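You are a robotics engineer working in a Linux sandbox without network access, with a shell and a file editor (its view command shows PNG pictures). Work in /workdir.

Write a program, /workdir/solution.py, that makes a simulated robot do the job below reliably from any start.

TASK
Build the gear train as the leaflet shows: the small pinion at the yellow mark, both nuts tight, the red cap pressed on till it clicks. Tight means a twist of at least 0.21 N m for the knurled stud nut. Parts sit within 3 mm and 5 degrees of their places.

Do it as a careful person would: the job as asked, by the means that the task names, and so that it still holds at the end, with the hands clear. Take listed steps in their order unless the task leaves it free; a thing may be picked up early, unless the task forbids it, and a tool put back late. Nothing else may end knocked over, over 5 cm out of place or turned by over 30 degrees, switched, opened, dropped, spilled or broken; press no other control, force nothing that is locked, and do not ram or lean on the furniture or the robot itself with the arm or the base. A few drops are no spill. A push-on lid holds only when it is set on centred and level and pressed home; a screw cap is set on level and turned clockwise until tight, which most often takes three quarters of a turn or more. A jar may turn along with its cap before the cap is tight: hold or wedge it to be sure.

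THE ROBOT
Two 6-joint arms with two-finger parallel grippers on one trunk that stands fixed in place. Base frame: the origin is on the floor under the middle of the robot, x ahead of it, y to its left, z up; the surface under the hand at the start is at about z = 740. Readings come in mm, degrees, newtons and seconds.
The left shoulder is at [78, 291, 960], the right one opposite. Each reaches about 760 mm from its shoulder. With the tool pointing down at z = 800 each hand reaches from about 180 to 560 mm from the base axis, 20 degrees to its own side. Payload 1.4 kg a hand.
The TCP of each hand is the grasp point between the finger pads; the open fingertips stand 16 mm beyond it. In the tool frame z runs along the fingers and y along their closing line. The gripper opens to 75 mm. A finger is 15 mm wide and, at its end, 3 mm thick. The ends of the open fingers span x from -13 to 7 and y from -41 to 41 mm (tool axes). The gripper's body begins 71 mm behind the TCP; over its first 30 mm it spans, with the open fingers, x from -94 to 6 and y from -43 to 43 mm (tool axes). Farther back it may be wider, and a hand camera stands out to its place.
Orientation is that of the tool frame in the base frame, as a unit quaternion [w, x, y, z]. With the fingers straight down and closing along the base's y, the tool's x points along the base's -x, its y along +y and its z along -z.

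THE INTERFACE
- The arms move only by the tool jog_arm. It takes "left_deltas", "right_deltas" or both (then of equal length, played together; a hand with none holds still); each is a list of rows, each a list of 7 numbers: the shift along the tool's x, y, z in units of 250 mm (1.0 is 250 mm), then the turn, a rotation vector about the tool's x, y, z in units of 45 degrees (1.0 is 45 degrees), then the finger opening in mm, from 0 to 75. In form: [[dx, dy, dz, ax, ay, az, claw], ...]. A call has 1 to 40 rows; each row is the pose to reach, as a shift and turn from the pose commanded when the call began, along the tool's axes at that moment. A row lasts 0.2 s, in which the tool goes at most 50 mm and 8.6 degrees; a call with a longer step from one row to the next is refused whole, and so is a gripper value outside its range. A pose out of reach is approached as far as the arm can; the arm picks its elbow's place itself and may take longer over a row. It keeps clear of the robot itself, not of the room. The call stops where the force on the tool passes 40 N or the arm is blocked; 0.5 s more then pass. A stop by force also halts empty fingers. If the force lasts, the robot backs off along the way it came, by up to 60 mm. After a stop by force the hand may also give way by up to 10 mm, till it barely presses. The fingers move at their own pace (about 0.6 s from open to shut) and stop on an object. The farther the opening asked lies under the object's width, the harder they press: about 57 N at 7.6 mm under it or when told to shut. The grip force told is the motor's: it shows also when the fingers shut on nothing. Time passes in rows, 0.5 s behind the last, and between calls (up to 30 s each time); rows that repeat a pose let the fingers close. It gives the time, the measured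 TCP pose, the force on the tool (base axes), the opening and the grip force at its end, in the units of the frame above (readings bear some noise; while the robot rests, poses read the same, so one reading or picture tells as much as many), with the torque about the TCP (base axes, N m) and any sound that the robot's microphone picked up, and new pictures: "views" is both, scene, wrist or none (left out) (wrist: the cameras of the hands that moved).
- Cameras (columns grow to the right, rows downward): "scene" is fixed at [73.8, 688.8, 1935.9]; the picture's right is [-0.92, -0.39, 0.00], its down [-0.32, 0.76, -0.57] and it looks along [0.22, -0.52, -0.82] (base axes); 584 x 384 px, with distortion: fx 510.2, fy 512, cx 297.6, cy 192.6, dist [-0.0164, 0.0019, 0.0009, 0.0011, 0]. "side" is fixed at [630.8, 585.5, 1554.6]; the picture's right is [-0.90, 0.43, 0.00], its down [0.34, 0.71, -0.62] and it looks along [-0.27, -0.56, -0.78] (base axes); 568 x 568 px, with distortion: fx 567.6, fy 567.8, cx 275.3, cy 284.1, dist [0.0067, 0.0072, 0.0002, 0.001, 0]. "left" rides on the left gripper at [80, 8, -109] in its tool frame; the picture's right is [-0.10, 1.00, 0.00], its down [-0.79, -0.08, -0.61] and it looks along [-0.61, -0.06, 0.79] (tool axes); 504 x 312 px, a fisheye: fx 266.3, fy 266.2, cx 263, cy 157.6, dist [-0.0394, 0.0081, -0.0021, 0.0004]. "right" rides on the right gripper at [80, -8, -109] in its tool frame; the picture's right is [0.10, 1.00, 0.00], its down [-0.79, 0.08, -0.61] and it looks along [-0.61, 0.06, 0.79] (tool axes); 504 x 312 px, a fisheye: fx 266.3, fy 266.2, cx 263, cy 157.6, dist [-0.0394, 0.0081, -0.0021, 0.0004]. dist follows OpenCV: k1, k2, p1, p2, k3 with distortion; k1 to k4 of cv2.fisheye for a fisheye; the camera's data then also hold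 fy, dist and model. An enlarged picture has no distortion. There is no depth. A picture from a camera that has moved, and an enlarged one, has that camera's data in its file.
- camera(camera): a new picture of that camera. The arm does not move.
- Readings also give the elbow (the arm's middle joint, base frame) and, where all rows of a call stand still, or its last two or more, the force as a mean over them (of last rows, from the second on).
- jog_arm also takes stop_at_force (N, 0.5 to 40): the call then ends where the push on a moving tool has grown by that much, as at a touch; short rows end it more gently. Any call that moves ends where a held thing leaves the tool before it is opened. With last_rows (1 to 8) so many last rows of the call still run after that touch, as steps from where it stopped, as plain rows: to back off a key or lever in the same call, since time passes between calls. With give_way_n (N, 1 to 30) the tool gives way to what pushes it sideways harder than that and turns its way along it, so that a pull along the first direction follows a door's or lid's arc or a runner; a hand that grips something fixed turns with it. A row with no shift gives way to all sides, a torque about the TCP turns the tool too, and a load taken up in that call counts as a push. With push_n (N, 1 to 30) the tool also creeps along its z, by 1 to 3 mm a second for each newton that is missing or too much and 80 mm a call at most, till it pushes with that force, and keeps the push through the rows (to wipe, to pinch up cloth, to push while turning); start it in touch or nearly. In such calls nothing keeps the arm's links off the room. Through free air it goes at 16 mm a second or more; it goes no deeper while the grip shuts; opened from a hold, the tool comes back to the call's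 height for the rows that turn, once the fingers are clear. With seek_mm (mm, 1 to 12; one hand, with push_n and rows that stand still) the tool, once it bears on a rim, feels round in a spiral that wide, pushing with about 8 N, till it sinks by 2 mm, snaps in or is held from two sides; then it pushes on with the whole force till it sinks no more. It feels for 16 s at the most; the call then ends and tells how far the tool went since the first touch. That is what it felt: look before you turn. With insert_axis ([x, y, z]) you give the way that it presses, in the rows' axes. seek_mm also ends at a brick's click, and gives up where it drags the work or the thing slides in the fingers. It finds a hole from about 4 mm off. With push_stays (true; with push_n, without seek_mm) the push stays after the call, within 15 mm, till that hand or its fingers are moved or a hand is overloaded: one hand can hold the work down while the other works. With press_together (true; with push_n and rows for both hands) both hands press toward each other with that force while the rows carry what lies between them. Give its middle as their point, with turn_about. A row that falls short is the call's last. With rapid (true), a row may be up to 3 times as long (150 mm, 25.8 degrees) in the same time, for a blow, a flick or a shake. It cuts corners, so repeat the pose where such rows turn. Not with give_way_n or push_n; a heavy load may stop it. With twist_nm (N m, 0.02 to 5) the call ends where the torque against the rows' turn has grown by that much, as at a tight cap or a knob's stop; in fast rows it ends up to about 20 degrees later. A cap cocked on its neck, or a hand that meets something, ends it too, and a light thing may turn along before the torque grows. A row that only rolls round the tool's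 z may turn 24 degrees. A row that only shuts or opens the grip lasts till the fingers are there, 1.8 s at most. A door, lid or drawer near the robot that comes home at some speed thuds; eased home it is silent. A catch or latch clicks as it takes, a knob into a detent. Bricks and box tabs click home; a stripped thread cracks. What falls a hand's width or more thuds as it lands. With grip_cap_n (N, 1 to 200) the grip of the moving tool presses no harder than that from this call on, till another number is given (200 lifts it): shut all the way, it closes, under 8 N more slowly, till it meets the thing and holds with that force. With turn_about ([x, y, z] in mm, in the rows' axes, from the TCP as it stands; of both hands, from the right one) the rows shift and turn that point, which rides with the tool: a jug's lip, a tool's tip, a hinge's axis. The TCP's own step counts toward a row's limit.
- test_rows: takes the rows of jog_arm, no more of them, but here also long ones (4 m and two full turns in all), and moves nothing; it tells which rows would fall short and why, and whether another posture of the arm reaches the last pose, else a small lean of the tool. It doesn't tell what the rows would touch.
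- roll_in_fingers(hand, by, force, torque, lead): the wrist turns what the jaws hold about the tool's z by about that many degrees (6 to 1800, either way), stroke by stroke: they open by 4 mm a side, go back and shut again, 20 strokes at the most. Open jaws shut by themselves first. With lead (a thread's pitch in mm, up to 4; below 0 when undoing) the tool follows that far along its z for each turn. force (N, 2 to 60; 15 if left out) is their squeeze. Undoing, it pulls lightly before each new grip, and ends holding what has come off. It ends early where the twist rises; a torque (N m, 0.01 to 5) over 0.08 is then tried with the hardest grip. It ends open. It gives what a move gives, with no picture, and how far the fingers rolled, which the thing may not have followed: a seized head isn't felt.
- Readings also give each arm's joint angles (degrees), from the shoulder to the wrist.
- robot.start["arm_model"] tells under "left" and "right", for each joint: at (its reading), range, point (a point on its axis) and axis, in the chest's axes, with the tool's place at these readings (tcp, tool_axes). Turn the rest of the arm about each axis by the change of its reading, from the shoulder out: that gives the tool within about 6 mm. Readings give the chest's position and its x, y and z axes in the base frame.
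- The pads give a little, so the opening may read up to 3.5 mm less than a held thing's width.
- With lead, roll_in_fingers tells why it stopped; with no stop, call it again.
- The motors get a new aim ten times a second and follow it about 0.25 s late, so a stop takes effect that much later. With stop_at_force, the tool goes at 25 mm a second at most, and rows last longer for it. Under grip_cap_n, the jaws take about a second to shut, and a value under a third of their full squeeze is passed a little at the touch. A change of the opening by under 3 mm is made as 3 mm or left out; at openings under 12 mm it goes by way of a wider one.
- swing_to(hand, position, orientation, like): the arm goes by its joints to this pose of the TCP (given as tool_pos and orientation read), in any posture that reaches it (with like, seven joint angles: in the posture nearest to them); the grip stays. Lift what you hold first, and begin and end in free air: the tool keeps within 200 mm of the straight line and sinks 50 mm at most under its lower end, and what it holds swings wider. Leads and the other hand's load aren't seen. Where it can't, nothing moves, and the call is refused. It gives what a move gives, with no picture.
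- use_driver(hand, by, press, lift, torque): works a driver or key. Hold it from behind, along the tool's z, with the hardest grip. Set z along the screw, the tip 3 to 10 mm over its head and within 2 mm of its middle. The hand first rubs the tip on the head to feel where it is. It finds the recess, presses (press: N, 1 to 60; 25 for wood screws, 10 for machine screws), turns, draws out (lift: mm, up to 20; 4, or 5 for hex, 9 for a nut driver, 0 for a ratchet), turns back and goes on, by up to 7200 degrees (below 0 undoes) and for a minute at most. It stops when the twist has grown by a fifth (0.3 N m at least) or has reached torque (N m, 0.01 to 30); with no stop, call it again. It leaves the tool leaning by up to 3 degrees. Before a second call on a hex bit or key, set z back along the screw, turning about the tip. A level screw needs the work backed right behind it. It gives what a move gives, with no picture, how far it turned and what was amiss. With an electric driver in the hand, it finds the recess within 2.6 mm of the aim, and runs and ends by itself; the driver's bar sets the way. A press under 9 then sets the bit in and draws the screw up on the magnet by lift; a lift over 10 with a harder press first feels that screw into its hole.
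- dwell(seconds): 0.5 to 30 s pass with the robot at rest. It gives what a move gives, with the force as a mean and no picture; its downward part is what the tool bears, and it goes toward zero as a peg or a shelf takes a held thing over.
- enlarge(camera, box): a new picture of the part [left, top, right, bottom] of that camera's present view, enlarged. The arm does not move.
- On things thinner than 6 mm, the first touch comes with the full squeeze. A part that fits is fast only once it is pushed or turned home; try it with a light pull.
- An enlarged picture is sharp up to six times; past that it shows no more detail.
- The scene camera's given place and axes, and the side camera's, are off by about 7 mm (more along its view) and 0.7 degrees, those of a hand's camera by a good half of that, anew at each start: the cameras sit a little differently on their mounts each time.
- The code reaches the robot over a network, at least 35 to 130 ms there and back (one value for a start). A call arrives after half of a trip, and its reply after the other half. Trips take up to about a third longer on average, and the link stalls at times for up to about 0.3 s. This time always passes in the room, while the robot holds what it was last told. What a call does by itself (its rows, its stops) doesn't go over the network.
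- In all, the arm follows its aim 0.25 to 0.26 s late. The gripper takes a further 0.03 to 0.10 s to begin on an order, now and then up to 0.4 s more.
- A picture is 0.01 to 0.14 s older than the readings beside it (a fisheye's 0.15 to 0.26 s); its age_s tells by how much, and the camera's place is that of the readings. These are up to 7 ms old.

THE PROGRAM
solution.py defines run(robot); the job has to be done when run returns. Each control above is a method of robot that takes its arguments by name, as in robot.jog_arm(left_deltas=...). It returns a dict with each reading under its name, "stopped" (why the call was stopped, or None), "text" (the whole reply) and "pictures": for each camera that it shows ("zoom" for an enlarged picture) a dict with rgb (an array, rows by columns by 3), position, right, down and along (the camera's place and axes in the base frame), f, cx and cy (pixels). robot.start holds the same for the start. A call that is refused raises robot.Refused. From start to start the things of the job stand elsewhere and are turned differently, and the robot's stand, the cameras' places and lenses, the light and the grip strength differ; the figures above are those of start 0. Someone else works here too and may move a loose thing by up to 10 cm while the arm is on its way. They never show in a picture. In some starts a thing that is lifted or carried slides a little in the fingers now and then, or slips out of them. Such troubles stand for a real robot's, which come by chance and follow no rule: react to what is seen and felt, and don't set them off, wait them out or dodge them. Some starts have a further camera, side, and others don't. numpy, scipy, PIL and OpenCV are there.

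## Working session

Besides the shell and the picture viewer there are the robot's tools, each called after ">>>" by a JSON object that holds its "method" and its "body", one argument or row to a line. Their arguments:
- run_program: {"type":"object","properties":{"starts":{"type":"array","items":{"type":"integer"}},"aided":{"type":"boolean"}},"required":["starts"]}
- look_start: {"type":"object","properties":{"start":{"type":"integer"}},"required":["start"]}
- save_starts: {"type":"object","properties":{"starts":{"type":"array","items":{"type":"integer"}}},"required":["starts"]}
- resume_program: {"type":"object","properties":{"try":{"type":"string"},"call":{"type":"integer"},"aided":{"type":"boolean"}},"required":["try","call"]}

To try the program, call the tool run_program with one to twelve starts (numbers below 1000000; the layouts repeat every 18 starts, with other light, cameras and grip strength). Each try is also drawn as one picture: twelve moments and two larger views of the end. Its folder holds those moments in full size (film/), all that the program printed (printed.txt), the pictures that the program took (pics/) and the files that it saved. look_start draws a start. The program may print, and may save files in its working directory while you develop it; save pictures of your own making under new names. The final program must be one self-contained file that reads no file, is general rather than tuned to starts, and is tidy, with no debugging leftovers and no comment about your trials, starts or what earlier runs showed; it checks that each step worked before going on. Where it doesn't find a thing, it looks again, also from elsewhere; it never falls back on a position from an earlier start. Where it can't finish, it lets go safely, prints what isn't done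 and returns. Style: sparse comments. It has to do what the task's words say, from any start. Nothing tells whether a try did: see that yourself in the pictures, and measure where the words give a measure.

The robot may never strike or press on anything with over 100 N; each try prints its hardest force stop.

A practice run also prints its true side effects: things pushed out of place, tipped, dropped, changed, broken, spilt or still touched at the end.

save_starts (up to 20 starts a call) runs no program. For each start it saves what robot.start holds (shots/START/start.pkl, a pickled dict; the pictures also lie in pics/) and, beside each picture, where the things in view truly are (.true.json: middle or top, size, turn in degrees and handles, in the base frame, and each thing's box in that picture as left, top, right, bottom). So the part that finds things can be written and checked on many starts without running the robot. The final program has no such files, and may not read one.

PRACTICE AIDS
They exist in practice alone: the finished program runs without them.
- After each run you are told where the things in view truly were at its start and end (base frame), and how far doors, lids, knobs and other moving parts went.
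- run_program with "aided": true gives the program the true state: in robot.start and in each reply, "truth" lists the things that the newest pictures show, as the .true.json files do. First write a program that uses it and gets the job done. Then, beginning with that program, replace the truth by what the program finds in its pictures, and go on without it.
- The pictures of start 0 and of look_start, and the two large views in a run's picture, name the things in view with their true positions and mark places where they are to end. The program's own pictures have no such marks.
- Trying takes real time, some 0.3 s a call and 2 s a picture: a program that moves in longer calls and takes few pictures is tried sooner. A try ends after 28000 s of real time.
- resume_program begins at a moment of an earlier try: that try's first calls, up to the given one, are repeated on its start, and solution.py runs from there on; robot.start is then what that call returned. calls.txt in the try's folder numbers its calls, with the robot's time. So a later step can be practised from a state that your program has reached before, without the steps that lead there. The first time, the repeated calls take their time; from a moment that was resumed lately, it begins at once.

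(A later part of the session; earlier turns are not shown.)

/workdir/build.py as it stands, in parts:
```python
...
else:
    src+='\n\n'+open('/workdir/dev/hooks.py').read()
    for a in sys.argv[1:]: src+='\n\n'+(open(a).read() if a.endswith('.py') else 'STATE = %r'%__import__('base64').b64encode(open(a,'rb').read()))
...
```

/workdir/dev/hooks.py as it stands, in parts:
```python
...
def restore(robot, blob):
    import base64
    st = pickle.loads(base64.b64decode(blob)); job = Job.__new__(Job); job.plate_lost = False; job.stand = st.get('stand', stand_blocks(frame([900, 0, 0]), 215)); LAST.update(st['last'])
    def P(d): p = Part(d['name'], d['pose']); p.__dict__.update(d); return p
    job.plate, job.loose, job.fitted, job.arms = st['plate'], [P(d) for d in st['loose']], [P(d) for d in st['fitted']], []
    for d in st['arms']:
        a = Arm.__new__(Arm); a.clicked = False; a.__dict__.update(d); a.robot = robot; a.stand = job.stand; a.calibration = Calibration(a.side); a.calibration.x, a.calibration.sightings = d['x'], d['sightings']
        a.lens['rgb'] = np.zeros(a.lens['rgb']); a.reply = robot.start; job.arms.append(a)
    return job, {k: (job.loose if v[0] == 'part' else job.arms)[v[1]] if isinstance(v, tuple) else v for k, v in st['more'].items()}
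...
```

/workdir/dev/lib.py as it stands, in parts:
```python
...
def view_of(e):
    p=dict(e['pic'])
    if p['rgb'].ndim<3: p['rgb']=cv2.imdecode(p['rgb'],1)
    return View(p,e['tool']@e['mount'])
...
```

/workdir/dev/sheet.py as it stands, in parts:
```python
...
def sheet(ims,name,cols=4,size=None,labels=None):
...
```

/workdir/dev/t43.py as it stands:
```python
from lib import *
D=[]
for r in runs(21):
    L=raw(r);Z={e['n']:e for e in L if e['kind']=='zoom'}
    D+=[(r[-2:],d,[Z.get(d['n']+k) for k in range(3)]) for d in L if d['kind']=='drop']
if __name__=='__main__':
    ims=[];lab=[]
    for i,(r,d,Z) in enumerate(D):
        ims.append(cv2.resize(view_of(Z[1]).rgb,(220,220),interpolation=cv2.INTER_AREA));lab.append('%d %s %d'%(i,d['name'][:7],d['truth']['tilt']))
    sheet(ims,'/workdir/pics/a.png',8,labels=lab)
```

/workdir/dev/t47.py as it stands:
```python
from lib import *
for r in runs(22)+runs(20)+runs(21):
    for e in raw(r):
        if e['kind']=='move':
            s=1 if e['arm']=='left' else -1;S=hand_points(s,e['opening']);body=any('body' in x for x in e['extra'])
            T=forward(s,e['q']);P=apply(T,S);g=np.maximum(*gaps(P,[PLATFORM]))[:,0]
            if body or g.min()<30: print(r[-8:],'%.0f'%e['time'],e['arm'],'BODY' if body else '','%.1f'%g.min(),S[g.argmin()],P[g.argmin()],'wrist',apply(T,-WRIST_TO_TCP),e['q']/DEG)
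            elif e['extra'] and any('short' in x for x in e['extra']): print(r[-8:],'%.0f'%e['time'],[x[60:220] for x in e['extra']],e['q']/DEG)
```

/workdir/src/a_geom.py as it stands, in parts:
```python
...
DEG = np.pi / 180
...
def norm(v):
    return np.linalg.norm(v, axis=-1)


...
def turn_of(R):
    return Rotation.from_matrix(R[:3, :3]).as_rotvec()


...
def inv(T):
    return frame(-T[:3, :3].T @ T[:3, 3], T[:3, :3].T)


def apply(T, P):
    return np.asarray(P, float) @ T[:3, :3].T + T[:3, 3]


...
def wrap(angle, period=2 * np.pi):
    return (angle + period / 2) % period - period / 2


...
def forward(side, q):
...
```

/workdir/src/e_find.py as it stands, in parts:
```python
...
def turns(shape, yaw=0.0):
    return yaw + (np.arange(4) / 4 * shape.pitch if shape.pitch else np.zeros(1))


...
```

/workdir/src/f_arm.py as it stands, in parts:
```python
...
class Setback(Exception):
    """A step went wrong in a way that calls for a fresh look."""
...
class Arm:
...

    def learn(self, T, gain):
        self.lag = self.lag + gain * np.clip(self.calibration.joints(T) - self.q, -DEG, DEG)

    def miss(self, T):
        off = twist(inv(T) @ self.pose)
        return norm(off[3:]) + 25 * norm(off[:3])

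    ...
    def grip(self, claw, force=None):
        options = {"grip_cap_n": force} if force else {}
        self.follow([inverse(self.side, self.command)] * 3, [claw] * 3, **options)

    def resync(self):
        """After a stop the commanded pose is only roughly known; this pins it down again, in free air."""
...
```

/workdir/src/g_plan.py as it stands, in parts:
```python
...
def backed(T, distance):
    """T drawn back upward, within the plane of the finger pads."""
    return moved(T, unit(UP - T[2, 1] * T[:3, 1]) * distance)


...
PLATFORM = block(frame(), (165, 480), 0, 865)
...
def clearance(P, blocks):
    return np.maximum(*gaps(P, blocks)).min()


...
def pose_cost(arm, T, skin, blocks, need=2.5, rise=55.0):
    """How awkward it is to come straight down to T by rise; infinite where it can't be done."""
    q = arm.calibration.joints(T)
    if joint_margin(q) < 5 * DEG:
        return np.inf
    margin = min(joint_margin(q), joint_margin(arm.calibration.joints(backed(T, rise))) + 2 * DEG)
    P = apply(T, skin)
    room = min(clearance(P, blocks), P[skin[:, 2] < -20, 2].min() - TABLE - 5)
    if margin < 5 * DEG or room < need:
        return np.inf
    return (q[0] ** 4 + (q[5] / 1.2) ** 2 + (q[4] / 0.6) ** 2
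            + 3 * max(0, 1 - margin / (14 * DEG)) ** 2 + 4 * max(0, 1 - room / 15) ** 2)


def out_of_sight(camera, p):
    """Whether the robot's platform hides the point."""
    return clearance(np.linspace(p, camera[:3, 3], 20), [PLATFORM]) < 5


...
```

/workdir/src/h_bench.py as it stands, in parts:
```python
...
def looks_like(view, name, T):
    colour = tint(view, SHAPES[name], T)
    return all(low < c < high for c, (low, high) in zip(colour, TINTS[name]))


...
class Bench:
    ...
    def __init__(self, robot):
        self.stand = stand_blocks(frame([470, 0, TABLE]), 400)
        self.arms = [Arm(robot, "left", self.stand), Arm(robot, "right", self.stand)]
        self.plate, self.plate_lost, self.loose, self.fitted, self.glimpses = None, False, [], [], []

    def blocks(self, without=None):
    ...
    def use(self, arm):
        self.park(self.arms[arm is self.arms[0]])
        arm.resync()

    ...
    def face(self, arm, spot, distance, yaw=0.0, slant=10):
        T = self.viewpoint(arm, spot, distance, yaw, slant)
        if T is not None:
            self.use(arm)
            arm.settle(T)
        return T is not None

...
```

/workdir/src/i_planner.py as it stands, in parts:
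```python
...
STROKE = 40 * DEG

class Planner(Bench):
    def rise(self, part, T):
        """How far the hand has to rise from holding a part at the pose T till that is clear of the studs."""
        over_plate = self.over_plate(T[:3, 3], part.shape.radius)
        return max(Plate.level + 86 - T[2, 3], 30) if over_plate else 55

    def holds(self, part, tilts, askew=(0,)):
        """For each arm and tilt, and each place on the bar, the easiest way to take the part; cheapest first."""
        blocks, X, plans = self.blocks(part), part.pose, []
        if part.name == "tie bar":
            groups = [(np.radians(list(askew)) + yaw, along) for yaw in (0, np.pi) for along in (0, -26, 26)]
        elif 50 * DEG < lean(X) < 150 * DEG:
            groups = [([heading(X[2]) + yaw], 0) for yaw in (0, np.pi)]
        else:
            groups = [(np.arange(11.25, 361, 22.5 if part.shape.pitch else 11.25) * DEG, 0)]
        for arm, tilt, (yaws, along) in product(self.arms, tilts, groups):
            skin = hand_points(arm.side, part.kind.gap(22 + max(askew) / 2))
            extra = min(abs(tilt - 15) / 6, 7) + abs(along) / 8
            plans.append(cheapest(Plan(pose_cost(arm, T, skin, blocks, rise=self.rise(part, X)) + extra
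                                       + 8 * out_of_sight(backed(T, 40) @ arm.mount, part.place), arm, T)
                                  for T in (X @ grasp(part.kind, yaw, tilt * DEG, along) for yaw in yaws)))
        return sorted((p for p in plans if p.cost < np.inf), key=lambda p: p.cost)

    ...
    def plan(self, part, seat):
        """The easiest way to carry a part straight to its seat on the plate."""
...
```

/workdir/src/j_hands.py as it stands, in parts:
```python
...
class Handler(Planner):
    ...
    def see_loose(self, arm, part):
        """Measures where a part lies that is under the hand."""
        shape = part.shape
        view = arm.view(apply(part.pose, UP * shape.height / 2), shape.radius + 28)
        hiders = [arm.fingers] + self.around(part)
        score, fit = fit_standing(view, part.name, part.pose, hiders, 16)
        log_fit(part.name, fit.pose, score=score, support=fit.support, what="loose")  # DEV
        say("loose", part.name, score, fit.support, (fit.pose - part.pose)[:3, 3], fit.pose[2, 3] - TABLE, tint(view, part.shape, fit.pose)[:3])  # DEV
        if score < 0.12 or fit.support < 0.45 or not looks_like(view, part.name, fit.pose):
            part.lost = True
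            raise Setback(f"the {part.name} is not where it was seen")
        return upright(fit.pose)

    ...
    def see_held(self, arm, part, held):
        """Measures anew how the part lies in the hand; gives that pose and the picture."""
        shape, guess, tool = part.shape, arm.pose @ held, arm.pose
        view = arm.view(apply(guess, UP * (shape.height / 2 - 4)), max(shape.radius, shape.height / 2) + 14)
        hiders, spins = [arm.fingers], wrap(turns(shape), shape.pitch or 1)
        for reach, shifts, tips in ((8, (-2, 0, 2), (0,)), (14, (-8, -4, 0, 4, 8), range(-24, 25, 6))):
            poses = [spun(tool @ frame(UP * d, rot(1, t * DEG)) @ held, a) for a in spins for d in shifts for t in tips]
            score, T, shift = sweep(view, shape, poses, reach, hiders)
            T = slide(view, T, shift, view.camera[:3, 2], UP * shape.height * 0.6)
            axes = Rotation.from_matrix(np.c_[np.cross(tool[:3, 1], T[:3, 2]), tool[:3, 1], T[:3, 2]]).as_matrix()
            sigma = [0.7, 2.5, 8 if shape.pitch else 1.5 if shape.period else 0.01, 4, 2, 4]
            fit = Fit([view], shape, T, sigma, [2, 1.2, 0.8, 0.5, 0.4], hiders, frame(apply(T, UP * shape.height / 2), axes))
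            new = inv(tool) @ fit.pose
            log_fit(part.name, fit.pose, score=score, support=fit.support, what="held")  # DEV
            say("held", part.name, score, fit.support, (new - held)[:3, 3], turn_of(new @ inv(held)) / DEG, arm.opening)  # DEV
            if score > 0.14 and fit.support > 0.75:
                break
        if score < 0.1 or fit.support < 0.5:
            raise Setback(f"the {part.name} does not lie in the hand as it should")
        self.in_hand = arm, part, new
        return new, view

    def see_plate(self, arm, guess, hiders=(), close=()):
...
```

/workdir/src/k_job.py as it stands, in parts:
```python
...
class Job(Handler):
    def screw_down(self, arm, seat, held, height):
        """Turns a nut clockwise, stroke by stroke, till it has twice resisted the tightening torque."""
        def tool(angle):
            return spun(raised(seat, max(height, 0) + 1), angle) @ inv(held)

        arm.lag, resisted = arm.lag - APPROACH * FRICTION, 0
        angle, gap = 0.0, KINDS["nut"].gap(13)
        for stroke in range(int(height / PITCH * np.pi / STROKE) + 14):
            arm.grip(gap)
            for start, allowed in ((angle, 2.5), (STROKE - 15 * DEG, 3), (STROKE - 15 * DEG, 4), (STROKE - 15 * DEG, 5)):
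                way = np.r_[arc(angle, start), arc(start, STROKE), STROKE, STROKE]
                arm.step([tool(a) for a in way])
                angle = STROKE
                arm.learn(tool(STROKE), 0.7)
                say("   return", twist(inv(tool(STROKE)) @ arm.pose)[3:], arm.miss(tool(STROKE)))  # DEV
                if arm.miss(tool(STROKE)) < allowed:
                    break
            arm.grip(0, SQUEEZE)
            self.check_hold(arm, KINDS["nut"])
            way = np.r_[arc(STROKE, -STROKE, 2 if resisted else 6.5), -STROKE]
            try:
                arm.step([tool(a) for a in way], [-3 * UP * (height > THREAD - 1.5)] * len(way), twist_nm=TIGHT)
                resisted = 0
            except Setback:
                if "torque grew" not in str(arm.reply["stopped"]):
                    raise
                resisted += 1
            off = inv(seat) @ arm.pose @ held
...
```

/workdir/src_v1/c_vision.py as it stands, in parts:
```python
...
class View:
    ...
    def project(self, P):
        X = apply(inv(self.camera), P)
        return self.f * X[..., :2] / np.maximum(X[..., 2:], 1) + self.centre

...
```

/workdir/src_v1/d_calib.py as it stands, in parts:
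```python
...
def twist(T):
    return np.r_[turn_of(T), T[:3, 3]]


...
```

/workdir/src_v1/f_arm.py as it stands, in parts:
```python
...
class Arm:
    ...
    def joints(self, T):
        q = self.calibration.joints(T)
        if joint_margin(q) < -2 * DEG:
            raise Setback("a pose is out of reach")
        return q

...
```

```bash
cd /workdir && python dev/t47.py | grep -v start129 | awk '$4=="BODY" || $4+0<9 || /row/' | cut -c1-250 | head -40
```

```text
start134 195 left  6.7 [ 80.  23. -95.] [160.45 196.3  871.68] wrist [251.88 108.91 942.32] [-44.88  19.51 133.99  26.78   0.93 -11.16]
start134 197 left  5.4 [ 80.  23. -95.] [159.75 196.85 870.42] wrist [251.16 109.24 940.84] [-44.94  19.7  134.23  26.45   0.98 -11.11]
start134 557 right  6.8 [  7.    50.95 -62.  ] [ 171.77 -100.54  865.8 ] wrist [227.31 -82.84 978.39] [ 52.39  11.29 134.19  23.48  -6.13 -27.06]
start134 561 right  5.9 [  7.    50.95 -62.  ] [ 170.9  -103.24  865.83] wrist [225.91 -85.84 978.73] [ 52.23  10.56 135.04  23.03  -6.23 -27.51]
start134 563 right  5.3 [   8.   50. -105.] [ 170.31 -113.38  860.01] wrist [226.01 -85.34 931.23] [ 52.28  19.78 138.21  10.64  -6.22 -27.46]
start134 565 right  4.3 [   8.   50. -105.] [ 169.35 -113.29  858.83] wrist [224.99 -85.27 930.11] [ 52.46  19.94 138.39  10.35  -5.82 -27.  ]
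start135 240 right BODY 4.6 [-55.  41. -45.] [169.58 -33.36 860.08] wrist [256.63 -66.66 948.57] [ 49.88  22.77 126.93  24.44 -38.73 -83.53]
start135 250 right  7.7 [-75.  45. -62.] [169.58 -40.72 872.7 ] wrist [267.52 -76.63 927.31] [ 47.11  26.92 127.19  22.46 -44.   -87.4 ]
start135 300 left  8.9 [  7.  -54.5 -62. ] [173.85 123.79 867.51] wrist [230.94 115.96 982.09] [-47.11   5.62 140.16  20.19   7.58  29.  ]
start135 303 left  6.5 [  7.  -54.5 -62. ] [171.51 122.24 866.87] wrist [229.21 117.01 981.29] [-47.24   5.32 140.77  19.62   7.12  26.44]
start135 305 left  5.9 [  7.  -54.5 -62. ] [170.93 122.58 817.71] wrist [228.68 117.03 932.1 ] [-47.33  15.71 144.54   5.59   7.01  26.37]
start135 307 left  5.9 [   8.  -50. -105.] [170.89 137.11 857.54] wrist [227.35 118.03 931.09] [-47.4   15.67 145.04   4.94   6.86  26.56]
start135 383 right  6.2 [  7.   54.3 -62. ] [ 171.22 -196.25  865.86] wrist [ 226.8  -191.49  981.26] [ 33.05  -5.3  151.28  21.08  -8.86 -38.79]
start135 386 right  6.4 [  7.   54.3 -62. ] [ 171.44 -195.88  867.18] wrist [ 225.25 -192.36  983.45] [ 33.08  -6.45 151.69  20.76  -8.77 -38.59]
start135 388 right  7.6 [  7.   54.3 -62. ] [ 172.57 -194.73  831.88] wrist [ 227.48 -190.83  947.62] [ 33.1    3.12 154.61   8.83  -8.84 -38.44]
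start135 390 right  6.7 [   8.   50. -105.] [ 169.72 -208.78  871.7 ] wrist [ 225.36 -191.52  946.32] [ 33.26   3.05 155.2    8.3   -8.69 -38.38]
start135 959 ["w 1 (row 1: the arm can't take that pose from this posture; short by 0.0 mm and 3.0 degrees)"] [-56.51  61.28  41.52  60.01  11.86  35.97]
start135 976 ["w 1 (row 1: the arm can't take that pose from this posture; short by 0.0 mm and 4.0 degrees)"] [-56.1   58.65  48.93  54.44  12.3   35.49]
start137 721 ["w 1 (row 1: the arm can't take that pose from this posture; short by 0.0 mm and 4.0 degrees)"] [-33.57  58.34  46.23  57.1   11.66  36.65]
_start13 131 left BODY 42.2 [  7.   -41.05 -45.  ] [200.42 163.57 907.24] wrist [ 217.46  195.83 1040.17] [-33.49 -18.9  145.78  35.54  -8.22 -17.06]
_start13 132 left BODY 46.9 [  7.   -32.05 -25.  ] [211.93 173.64 893.6 ] wrist [ 220.22  196.18 1045.32] [-32.94 -18.82 144.44  37.11  -8.59 -16.25]
_start13 267 right  7.6 [  98.    7. -127.] [ 167.24 -199.1   872.57] wrist [ 251.24 -177.88  991.95] [ 32.56  -4.08 149.36   4.87  31.32  20.33]
_start15 167 left  6.6 [  98.   -7. -127.] [171.62 115.68 867.92] wrist [233.3   49.49 984.41] [-55.33  12.61 134.74  -4.12  -1.88  -2.97]
_start15 168 left  7.0 [  98.   -7. -127.] [171.97 115.38 867.36] wrist [232.9   48.89 984.08] [-55.45  12.71 134.74  -4.31  -2.2   -2.83]
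_start15 206 right  8.1 [  98.    7. -127.] [161.     8.73 873.09] wrist [195.03  86.17 993.93] [ 70.73  30.12 105.79   8.52  30.1    9.51]
_start15 277 right  0.0 [ 98. -23. -95.] [ 137.85 -402.35  862.25] wrist [ 208.25 -405.86 1006.5 ] [-35.53 -16.71 153.43  22.36 -34.93 -32.78]
_start15 278 right  0.0 [ 98. -23. -95.] [ 143.51 -400.5   860.65] wrist [ 209.19 -406.37 1007.04] [-35.49 -16.79 153.48  21.27 -36.96 -32.34]
1_start5 143 left  0.0 [ 98.  23. -95.] [162.24 388.37 851.23] wrist [240.9  410.57 989.42] [ 31.44  -7.59 154.01  -0.41  -2.01  -1.37]
1_start5 144 left  0.0 [ 98.  23. -95.] [162.46 389.03 850.07] wrist [240.19 411.   988.82] [ 31.64  -7.58 154.28  -1.09  -1.97  -1.36]
1_start5 238 left  1.9 [  98.   -7. -127.] [166.24 197.42 866.9 ] wrist [257.47 164.38 978.  ] [-34.48   2.13 146.91   5.13 -29.61 -17.94]
1_start5 240 left  1.4 [  98.   -7. -127.] [166.43 197.88 866.31] wrist [257.36 164.79 977.64] [-34.41   2.11 147.07   4.8  -29.65 -17.81]
1_start7 279 right BODY 0.0 [ 80.  -8. -95.] [ 140.36 -137.93  860.77] wrist [165.97 -67.43 982.82] [ 65.5    4.77 142.1    9.64  34.16  23.06]
1_start7 280 right  0.0 [ 64.   7. -95.] [ 147.71 -114.91  864.44] wrist [166.72 -66.52 983.16] [ 65.44   4.75 142.24   8.19  35.88  22.67]
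```

```bash
cd /workdir && grep -n -B6 -A12 "left the tool" runs/022_start142/trace.txt | cut -c1-260 | head -40; grep -c "left the tool" runs/02[02]*/trace.txt
```

```text
81-  298 c132 p54 plate 0.73 600 [-0.98 -1.1   1.21] [0.42 0.32 0.08]
82-  298 c132 p54 SEATED pinion 0.21 0.86 [0.17 0.25 0.52] [0.3  0.81] -0.86 [-0.44  0.27  0.1 ]
83-  298 c132 p54 PLAN short spacer 3.82 right [ 27.3   73.35  37.6   47.28  -6.91 -16.47] [ 27.38  37.5  100.35  19.66   1.04   5.84]
84-  311 c135 p55 loose short spacer 0.25 0.92 [ 4.54 -1.66 -0.56] -0.56 [-0.64 -0.15  0.23]
85-  323 c139 p55 at grasp [1.59 0.81 1.2 ] [4.3 3.2 0.5]
86-  325 c140 p55 gripped 23.50 40.50 [-4.14 -0.17 -3.16]
87:  327 c141 p55   reply right stopped in row 9 (right hand): the held thing left the tool; the commanded pose is now the measured one ['stopped in row 9 (right hand): the held thing left the tool; the commanded pose is now the measured one']
88:  327 c141 p55 SETBACK stopped in row 9 (right hand): the held thing left the tool; the commanded pose is now the measured one
89-  333 c147 p57 plate 0.85 1001 [-0.16  0.15 -0.66] [ 0.07 -0.11  0.09]
90-  333 c147 p57 SEATED short spacer 0.14 0.51 [-0.19 -0.09 -0.16] [ 0.21 -0.43] 0.00 [-0.15  0.6  -0.66]
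91-  344 c151 p59 plate 0.81 869 [-0.23 -0.04  0.46] [0.02 0.13 0.15]
92-  344 c151 p59 SEATED short spacer 0.07 0.45 [-0.04  0.1  -0.56] [-0.25  0.43] 0.00 [-0.44  0.49 -0.65]
93-  444 c183 p74 survey 8 tie bar 524,-438 0.28; brass gear 319,-427 0.27; double gear 358,-273 0.23; long spacer 538,32 0.26; nut 391,161 0.25; nut 519,179 0.23; cap 589,-241 0.21; short spacer 580,-218 0.15;
94-  444 c183 p74 PLAN short spacer 3.51 right [10.23 70.55 42.39 58.27 12.95 65.86] [27.18 41.32 92.82 28.38  0.57  5.77]
95-  455 c186 p75 loose short spacer 0.10 0.54 [-4.42  6.51 -0.48] -0.48 [-0.65 -0.01  0.04]
96-  455 c186 p75 SETBACK the short spacer is not where it was seen
97-  553 c218 p90 survey 8 tie bar 524,-439 0.28; brass gear 319,-427 0.26; double gear 358,-273 0.22; long spacer 537,33 0.26; nut 392,161 0.26; nut 519,180 0.23; cap 588,-241 0.22; short spacer 580,-217 0.14;
98-  553 c218 p90 PLAN short spacer 3.53 right [10.34 70.49 42.52 58.23 12.97 65.97] [27.18 41.32 92.82 28.38  0.57  5.77]
99-  563 c221 p91 loose short spacer 0.10 0.58 [-3.2   5.04 -1.39] -1.39 [-0.65  0.    0.09]
100-  563 c221 p91 SETBACK the short spacer is not where it was seen
runs/020_start108/trace.txt:0
runs/020_start109/trace.txt:4
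runs/020_start110/trace.txt:0
runs/020_start111/trace.txt:0
runs/020_start112/trace.txt:0
runs/020_start113/trace.txt:6
runs/022_start128/trace.txt:0
runs/022_start129/trace.txt:0
runs/022_start132/trace.txt:0
runs/022_start133/trace.txt:0
runs/022_start134/trace.txt:0
runs/022_start135/trace.txt:0
runs/022_start137/trace.txt:0
runs/022_start142/trace.txt:2
```

```bash
cd /workdir && python - <<'E'
def sub(p,a,b):
    s=open(p).read();assert s.count(a)==1,(p,a,s.count(a));open(p,'w').write(s.replace(a,b))
sub('src/f_arm.py','''            short = re.findall(r"short by ([\\d.]+) mm and ([\\d.]+) deg", self.reply["text"])
            self.exact &= not short
            if self.reply["stopped"] or any(float(v) > 4 for v in sum(short, ())):
                self.command, self.exact = self.reading, False
                raise Setback(self.reply["stopped"] or "a pose was out of reach")
''','''            if self.reply["stopped"] or "short by" in self.reply["text"]:
                left = twist(inv(self.command) @ self.reading)
                self.command, self.exact = self.reading, False
                if self.reply["stopped"] or norm(left[3:]) > 12 or norm(left[:3]) > 7 * DEG:
                    raise Setback(self.reply["stopped"] or "a pose was out of reach")
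''')
sub('src/f_arm.py','''    def learn(self, T, gain):
        self.lag = self.lag + gain * np.clip(self.calibration.joints(T) - self.q, -DEG, DEG)
''','''    def learn(self, T, gain):
        off = self.calibration.joints(T) - self.q
        if self.exact:
            self.lag = np.clip(self.lag + gain * off / max(1, np.abs(off).max() / DEG), -3 * DEG, 3 * DEG)
        self.resync()
''')
sub('src/k_job.py','''            arm.grip(gap)
            for start''','''            arm.grip(gap)
            arm.resync()
            for start''')
sub('src/k_job.py','''                if arm.miss(tool(STROKE)) < allowed:
                    break
''','''                if arm.miss(tool(STROKE)) < allowed:
                    break
            else:
                raise Setback("the hand does not settle round the nut")
''')
sub('src/k_job.py','''(STROKE - 15 * DEG, 4), (STROKE - 15 * DEG, 5))''','''(STROKE - 15 * DEG, 4), (STROKE - 15 * DEG, 6))''')
sub('src/g_plan.py','''    return (q[0] ** 4 + (q[5] / 1.2) ** 2 + (q[4] / 0.6) ** 2
            + 3 * max''','''    near_body = T[0, 3] < 300 and min(clearance(apply(backed(forward(arm.side, q), h), skin), [PLATFORM]) for h in (0, 40)) < 9
    return (q[0] ** 4 + (q[5] / 1.2) ** 2 + (q[4] / 0.6) ** 2 + max(0, 5.8 - q[2] / (10 * DEG)) ** 2 + 4 * near_body
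            + 3 * max''')
sub('src/j_hands.py','''        if score < 0.12 or fit.support < 0.45 or not looks_like(view, part.name, fit.pose):''',
'''        clear = score > 0.16 and fit.support > 0.65
        if not (clear or score > 0.12 and fit.support > 0.45 and looks_like(view, part.name, fit.pose)):''')
sub('src/j_hands.py','''        hiders, spins = [arm.fingers], wrap(turns(shape), shape.pitch or 1)
''','''        hiders, spins, best = [arm.fingers], wrap(turns(shape), shape.pitch or 1), (0.0, held)
''')
sub('src/j_hands.py','''            if score > 0.14 and fit.support > 0.75:
                break
        if score < 0.1 or fit.support < 0.5:
            raise Setback(f"the {part.name} does not lie in the hand as it should")
        self.in_hand = arm, part, new
        return new, view
''','''            if score > 0.1 and fit.support > best[0]:
                best = fit.support, new
            if best[0] > 0.8:
                break
        if best[0] < 0.5:
            raise Setback(f"the {part.name} does not lie in the hand as it should")
        self.in_hand = arm, part, best[1]
        return best[1], view
''')
# retries vary the grasp
sub('src/i_planner.py','''                                       + 8 * out_of_sight(backed(T, 40) @ arm.mount, part.place), arm, T)''',
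'''                                       + 8 * out_of_sight(backed(T, 40) @ arm.mount, part.place) + 3 * self.failures(T), arm, T)''')
sub('src/i_planner.py','''class Planner(Bench):
''','''class Planner(Bench):
    def failures(self, T):
        """How many grasps like this one have gone wrong."""
        return sum(norm((T - V)[:3, 3]) < 25 and norm(turn_of(inv(T) @ V)) < 14 * DEG for V in self.attempts)

''')
sub('src/h_bench.py','''        self.plate, self.plate_lost, self.loose, self.fitted, self.glimpses = None, False, [], [], []
''','''        self.plate, self.plate_lost = None, False
        self.loose, self.fitted, self.glimpses, self.attempts = [], [], [], []
''')
sub('src/j_hands.py','''        self.use(arm)
        askew =''','''        self.attempts.append(plan.pick)
        self.use(arm)
        askew =''')
sub('dev/hooks.py','job.plate_lost = False;','job.plate_lost = False; job.attempts = [];')
E
(python dev/t24.py 0 > /tmp/p0.txt &  python dev/t24.py 1 > /tmp/p1.txt; wait); sort -n /tmp/p0.txt /tmp/p1.txt
```

```text
0 [405. -50.] l15:2 r30:4 l30:5 l15:3 l20:4 r15:1 l15:2 r15:0 (0)r15:6 l15:3 r20:5 r15:3 4s
1 [355.   0.] l15:2 l15:2 l15:3 l15:2 r15:3 r15:1 l15:2 r15:1 (0)r15:6 l15:3 Dl30:7 r20:5 4s
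2 [455.   0.] l15:1 l15:1 r15:1 l15:2 r15:3 r15:0 l20:3 r15:0 (26)r20:10 l15:3 [l50]l20:5 r15:3 6s
3 [ 305. -100.] r15:2 l15:3 l45:16 r15:3 r15:3 r15:2 l15:3 r15:1 (-0)r15:5 r15:4 l20:6 r15:4 5s
4 [405. -50.] l15:1 r15:2 l20:2 l15:2 l20:4 r15:0 l15:2 r15:0 (-0)r15:5 l15:3 l35:8 r15:3 4s
5 [355.   0.] l15:1 l15:2 l15:2 l15:3 l15:3 r15:1 l15:2 r15:1 (0)r15:5 l15:3 l15:4 r15:4 4s
6 [405.   0.] l15:1 r15:2 r15:2 l15:2 l15:3 r15:0 r15:2 r15:1 [r15](-26)l35:11 l15:3 l15:3 r15:4 8s
7 [405. -50.] r15:1 l15:2 l20:3 l15:2 l20:4 r15:0 l15:2 r15:1 (-26)r15:8 l15:3 l25:5 r15:3 4s
8 [355. -50.] l15:2 r40:9 Dl45:15 l15:3 l15:3 r15:0 l15:2 r15:1 (-26)r10:13 l15:3 l15:4 r15:4 4s
9 [ 355. -100.] l15:2 l15:2 r40:9 l15:3 r15:3 r15:1 r15:2 r15:1 (0)r15:5 l15:4 r20:4 r15:3 5s
10 [ 405. -100.] r15:1 r15:2 r15:2 l15:3 l25:5 r15:0 l15:2 r15:1 (-0)r15:5 r15:3 l35:8 r15:3 4s
11 [505. -50.] l20:2 r15:2 l35:5 l20:3 l35:6 r15:0 l20:3 r15:1 [r40](26)r15:6 l25:5 l45:9 r15:3 5s
12 [455.  50.] l15:1 l15:1 l20:2 l15:2 l25:4 r20:1 l15:2 r15:1 (26)r15:8 l15:3 l20:4 r20:5 3s
13 [355. 100.] l15:1 l15:1 l-0:4 l15:2 l15:3 r15:1 l15:1 r15:1 (-0)r15:6 l15:3 l15:3 r15:4 4s
14 [405. 100.] l15:1 l15:1 l20:2 l15:2 l15:2 r20:2 l15:1 r15:1 (26)r15:6 l15:3 l15:3 r30:7 4s
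15 [405. -50.] l15:1 l15:2 r20:2 l15:2 r15:3 r15:1 l15:2 r15:1 (0)r15:7 l15:3 l20:6 r15:4 4s
16 [455. -50.] l15:1 r15:2 l25:3 l20:3 r25:5 r15:0 l20:3 r15:1 [r15](26)r-5:13 l15:3 r25:6 r15:4 5s
17 [405.   0.] l15:2 r20:2 l25:3 l15:2 l15:3 r15:1 l15:2 r15:1 (0)r15:6 l15:3 l25:5 r15:4 4s
```

```bash
cd /workdir && sed -i 's/"""How many grasps like this one have gone wrong."""/"""How many grasps like this one have been tried already."""/' src/i_planner.py && cat > dev/t48.py <<'E'
from t43 import *
ims=[];lab=[]
for i,(r,d,Z) in enumerate(D):
    if d['truth']['tilt']>10 and len(ims)<20:
        v=view_of(Z[0]);im=cv2.resize(v.rgb,(300,300),interpolation=cv2.INTER_AREA);u=v.project(d['centre'])*300/v.size[0]
        cv2.circle(im,(int(u[0]),int(u[1])),24,(0,255,255),1);ims.append(im);lab.append('%d %s %d'%(i,d['name'][:7],d['truth']['tilt']))
sheet(ims,'/workdir/pics/a.png',5,labels=lab);print(v.size,[(i,d['name'][:5],int(d['truth']['tilt'])) for i,(r,d,Z) in enumerate(D)])
E
python dev/t48.py
```

```text
[504 504] [(0, 'bush', 98), (1, 'bush', 0), (2, 'pinio', 0), (3, 'short', 180), (4, 'long ', 90), (5, 'doubl', 0), (6, 'brass', 0), (7, 'tie b', 28), (8, 'nut', 180), (9, 'nut', 90), (10, 'cap', 90), (11, 'bush', 100), (12, 'bush', 98), (13, 'pinio', 0), (14, 'short', 180), (15, 'long ', 0), (16, 'doubl', 0), (17, 'brass', 0), (18, 'nut', 90), (19, 'nut', 180), (20, 'cap', 180), (21, 'bush', 0), (22, 'bush', 0), (23, 'bush', 98), (24, 'pinio', 180), (25, 'short', 0), (26, 'long ', 90), (27, 'brass', 0), (28, 'tie b', 21), (29, 'nut', 180), (30, 'nut', 180), (31, 'bush', 98), (32, 'bush', 0), (33, 'bush', 98), (34, 'pinio', 0), (35, 'short', 90), (36, 'long ', 90), (37, 'brass', 16)]
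```

View /workdir/pics/a.png

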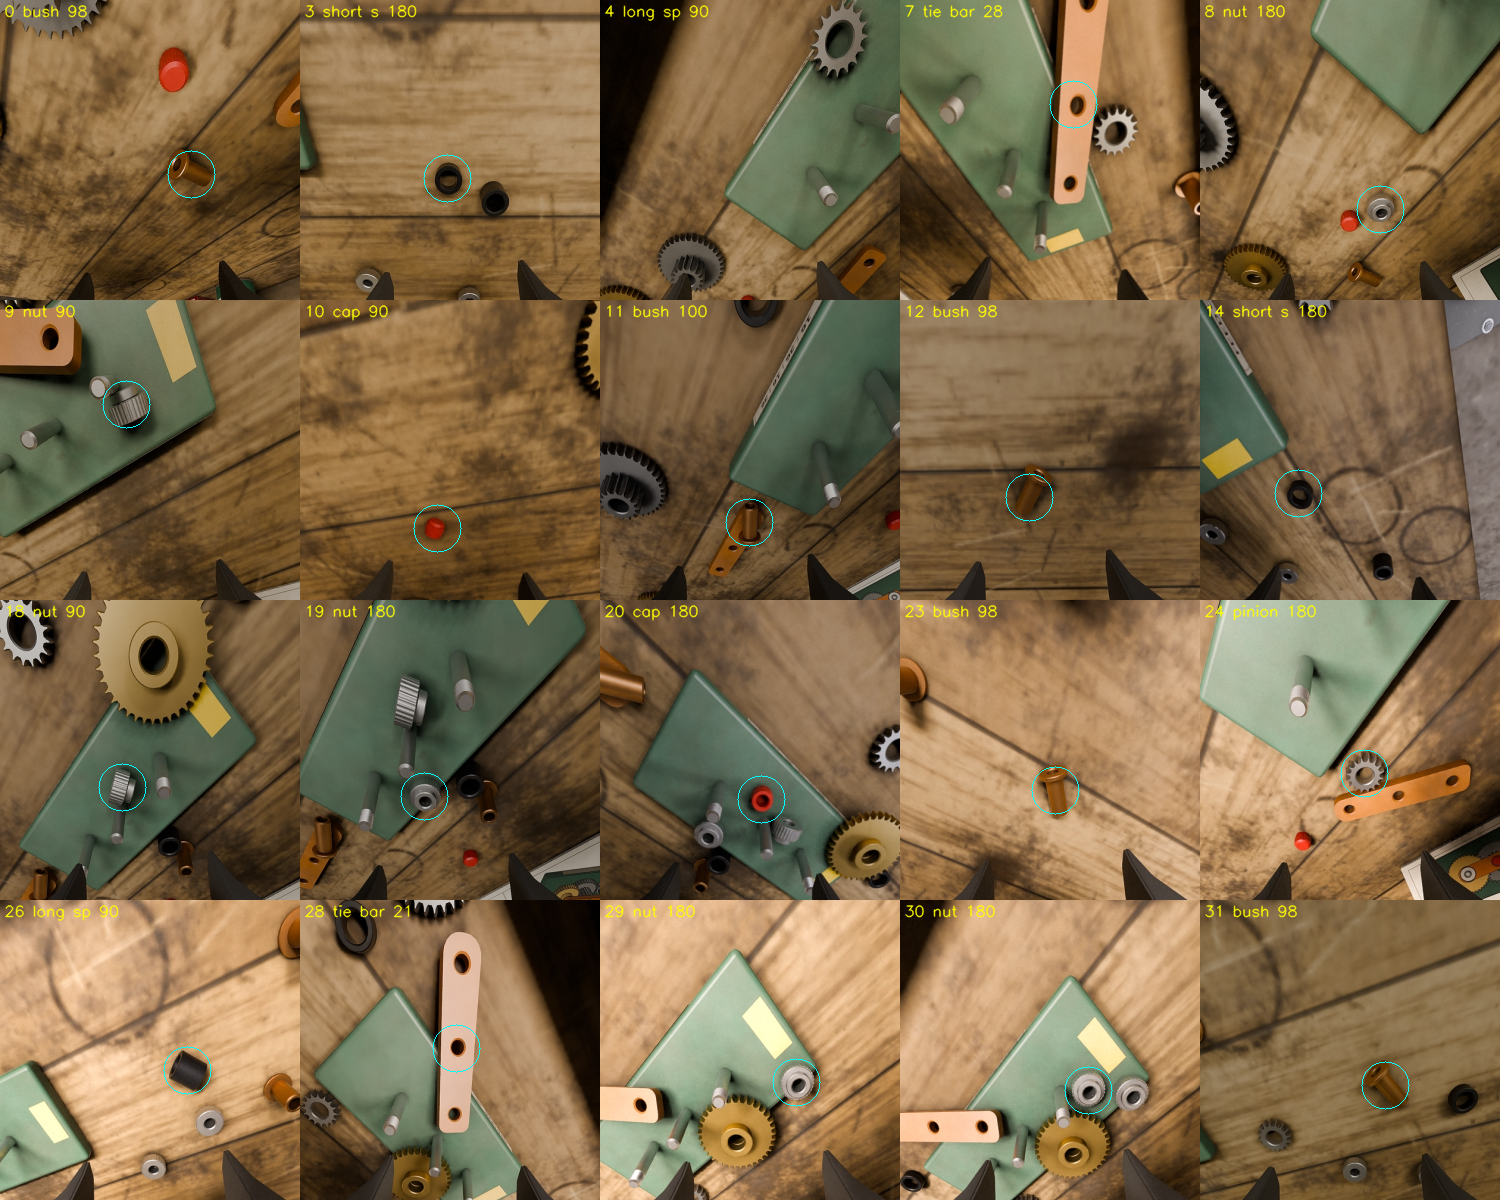

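```bash
cd /workdir && cat > dev/t49.py <<'E'
from t43 import *
ims=[];lab=[]
for i,(r,d,Z) in enumerate(D):
    v=view_of(Z[0]);Lg=np.log(cv2.GaussianBlur(v.light,(0,0),1.5)-12)
    red,blue=Lg[...,0]-Lg[...,1],Lg[...,2]-Lg[...,1];wood=red>np.percentile(red,70)-0.12
    red=red-np.median(red[wood]);blue=blue-np.median(blue[wood]);br=Lg[...,1]-np.median(Lg[...,1][wood])
    if i in (0,3,9,11,12,14,18,19,23,26,28,29,31,35,37):
        im=np.clip(np.dstack([128+red*400,128+br*40,128+blue*400]),0,255).astype(np.uint8)
        im=cv2.resize(im,(300,300),interpolation=cv2.INTER_AREA);u=v.project(d['centre'])*300/v.size[0]
        cv2.circle(im,(int(u[0]),int(u[1])),24,(255,255,255),1);ims.append(im);lab.append('%d %s'%(i,d['name'][:7]))
sheet(ims,'/workdir/pics/a.png',5,labels=lab)
E
python dev/t49.py; cat runs/02[02]*/trace.txt | grep SEATED | awk '{for(i=1;i<=NF;i++) if($i ~ /^0\.[0-9][0-9]$/){print $(i-1),$i,$(i+1);break}}' | sort -k3 -n | head -14
```

```text
gear 0.05 0.29
nut 0.24 0.38
pinion 0.21 0.40
gear 0.21 0.44
bush 0.29 0.45
gear 0.19 0.45
spacer 0.07 0.45
bush 0.10 0.50
spacer 0.14 0.51
bush 0.27 0.52
nut 0.25 0.52
bush 0.29 0.57
spacer 0.25 0.58
gear 0.23 0.62
```

View /workdir/pics/a.png

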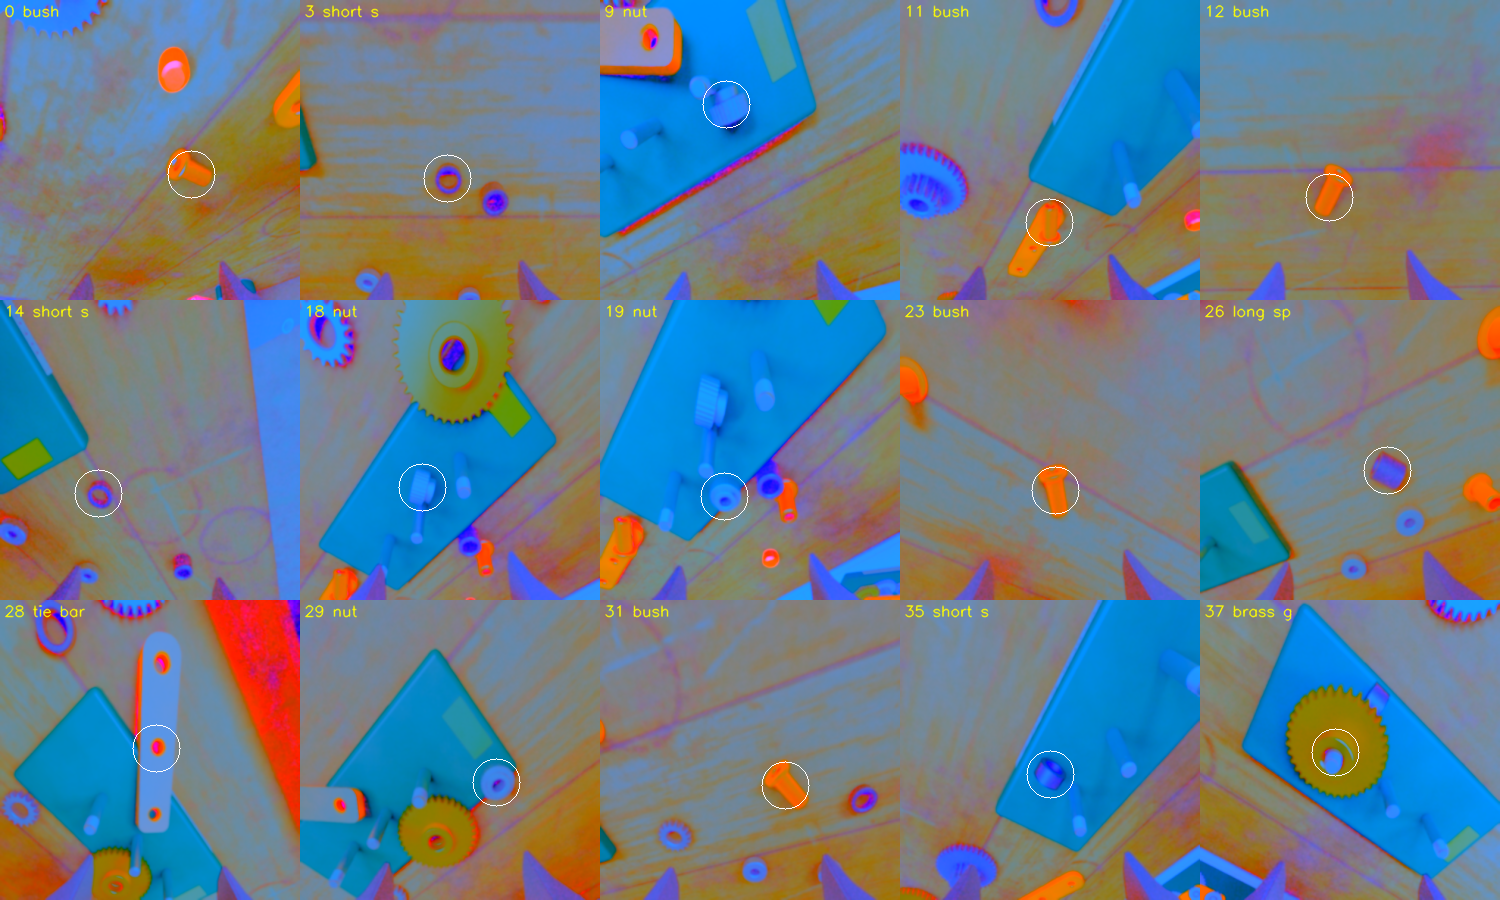

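```bash
cd /workdir && for f in runs/02[02]*/trace.txt; do awk -v f=${f:5:12} '/SEATED/{for(i=1;i<=NF;i++) if($i ~ /^0\.[0-9][0-9]$/){ if($(i+1)<0.72){print f,prev; print f,$0};break}} {prev=$0}' $f; done | cut -c1-190; cat runs/02[02]*/trace.txt | grep -c SEATED
```

```text
020_start109   276 c131 p55 plate 0.80 708 [-0.01 -0.25  0.47] [-0.03  0.13 -0.13]
020_start109   276 c131 p55 SEATED bush 0.29 0.57 [-0.06  0.04  0.89] [0.82 0.82] -0.00 [-0.53  0.28 -0.05]
020_start110   489 c250 p104 plate 0.66 488 [ 0.4   2.17 -1.26] [ 0.42 -0.06  0.44]
020_start110   489 c250 p104 SEATED brass gear 0.21 0.44 [-0.01 -0.11 -1.2 ] [ 0.52 -0.03] 5.55 [ 0.19  0.2  -0.57]
020_start112   322 c148 p62 plate 0.76 632 [-1.23 -1.44  1.3 ] [ 0.1  0.  -0.2]
020_start112   322 c148 p62 SEATED pinion 0.21 0.40 [0.05 0.12 0.84] [-0.01  0.31] -1.21 [-0.33  0.27  0.08]
020_start112   379 c175 p73 plate 0.61 826 [-0.59  1.15 -0.35] [0.27 0.13 0.  ]
020_start112   379 c175 p73 SEATED short spacer 0.25 0.58 [-0.18  0.07  3.87] [ 0.61 -0.34] 0.00 [-0.96  0.26  0.1 ]
020_start112   528 c249 p100 plate 0.62 534 [ 0.52  1.09 -1.47] [ 0.71 -0.16  0.22]
020_start112   528 c249 p100 SEATED brass gear 0.23 0.62 [-0.25  0.05 -0.53] [-0.55  0.27] -0.02 [ 0.13  0.18 -0.43]
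020_start112   918 c419 p120 plate 0.83 322 [ 0.23 -0.29  0.77] [-0.04 -0.12 -0.11]
020_start112   918 c419 p120 SEATED nut 0.24 0.38 [-0.01  0.09  1.  ] [0.27 0.22] 0.00 [ 0.26 -0.14  0.22]
020_start113   185 c75 p34 plate 0.83 673 [ 0.53 -0.13  0.52] [-0.03 -0.16  0.08]
020_start113   185 c75 p34 SEATED bush 0.27 0.52 [ 0.07 -0.06  1.09] [0.76 0.08] 0.00 [-0.22  0.37 -0.08]
020_start113   530 c247 p97 plate 0.54 680 [-0.56  0.83  0.18] [0.71 0.06 0.04]
020_start113   530 c247 p97 SEATED brass gear 0.05 0.29 [-0.11  0.02 -0.7 ] [-0.07  0.39] 4.93 [ 0.03  0.17 -0.42]
022_start128   875 c395 p114 plate 0.86 327 [-0.02 -0.37  0.65] [ 0.18 -0.12  0.02]
022_start128   875 c395 p114 SEATED nut 0.25 0.52 [-0.05  0.06  0.29] [0.77 0.21] -0.00 [ 0.28 -0.15  0.25]
022_start133   271 c119 p51 plate 0.64 727 [-1.02  0.66 -1.02] [0.24 0.07 0.01]
022_start133   271 c119 p51 SEATED bush 0.29 0.45 [ 0.12 -0.05  0.63] [-0.27  0.74] 0.00 [-0.45  0.48 -0.25]
022_start133   330 c145 p60 plate 0.80 617 [-0.07  0.19  0.83] [0.16 0.07 0.02]
022_start133   330 c145 p60 SEATED pinion 0.22 0.65 [0.05 0.08 0.4 ] [0.24 0.52] 0.18 [-0.31  0.27  0.09]
022_start133   525 c243 p96 plate 0.51 471 [ 0.36  2.18 -2.41] [0.63 0.07 0.01]
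022_start133   525 c243 p96 SEATED brass gear 0.19 0.45 [-0.05 -0.07 -0.63] [ 0.26 -0.18] 6.86 [ 0.21  0.19 -0.56]
022_start134   282 c121 p53 plate 0.76 533 [ 0.22 -0.05  0.27] [ 0.05 -0.02 -0.04]
022_start134   282 c121 p53 SEATED bush 0.10 0.50 [0.   0.01 2.29] [ 0.08 -0.06] 0.00 [-0.2   0.05  0.03]
022_start134   588 c278 p115 plate 0.68 526 [-0.05 -1.22  0.25] [ 0.06 -0.28  0.01]
022_start134   588 c278 p115 SEATED tie bar 0.21 0.65 [-0.29 -0.15  0.47] [-0.37 -0.55] -0.02 [-0.08  0.19 -0.2 ]
022_start142   333 c147 p57 plate 0.85 1001 [-0.16  0.15 -0.66] [ 0.07 -0.11  0.09]
022_start142   333 c147 p57 SEATED short spacer 0.14 0.51 [-0.19 -0.09 -0.16] [ 0.21 -0.43] 0.00 [-0.15  0.6  -0.66]
022_start142   344 c151 p59 plate 0.81 869 [-0.23 -0.04  0.46] [0.02 0.13 0.15]
022_start142   344 c151 p59 SEATED short spacer 0.07 0.45 [-0.04  0.1  -0.56] [-0.25  0.43] 0.00 [-0.44  0.49 -0.65]
156
```

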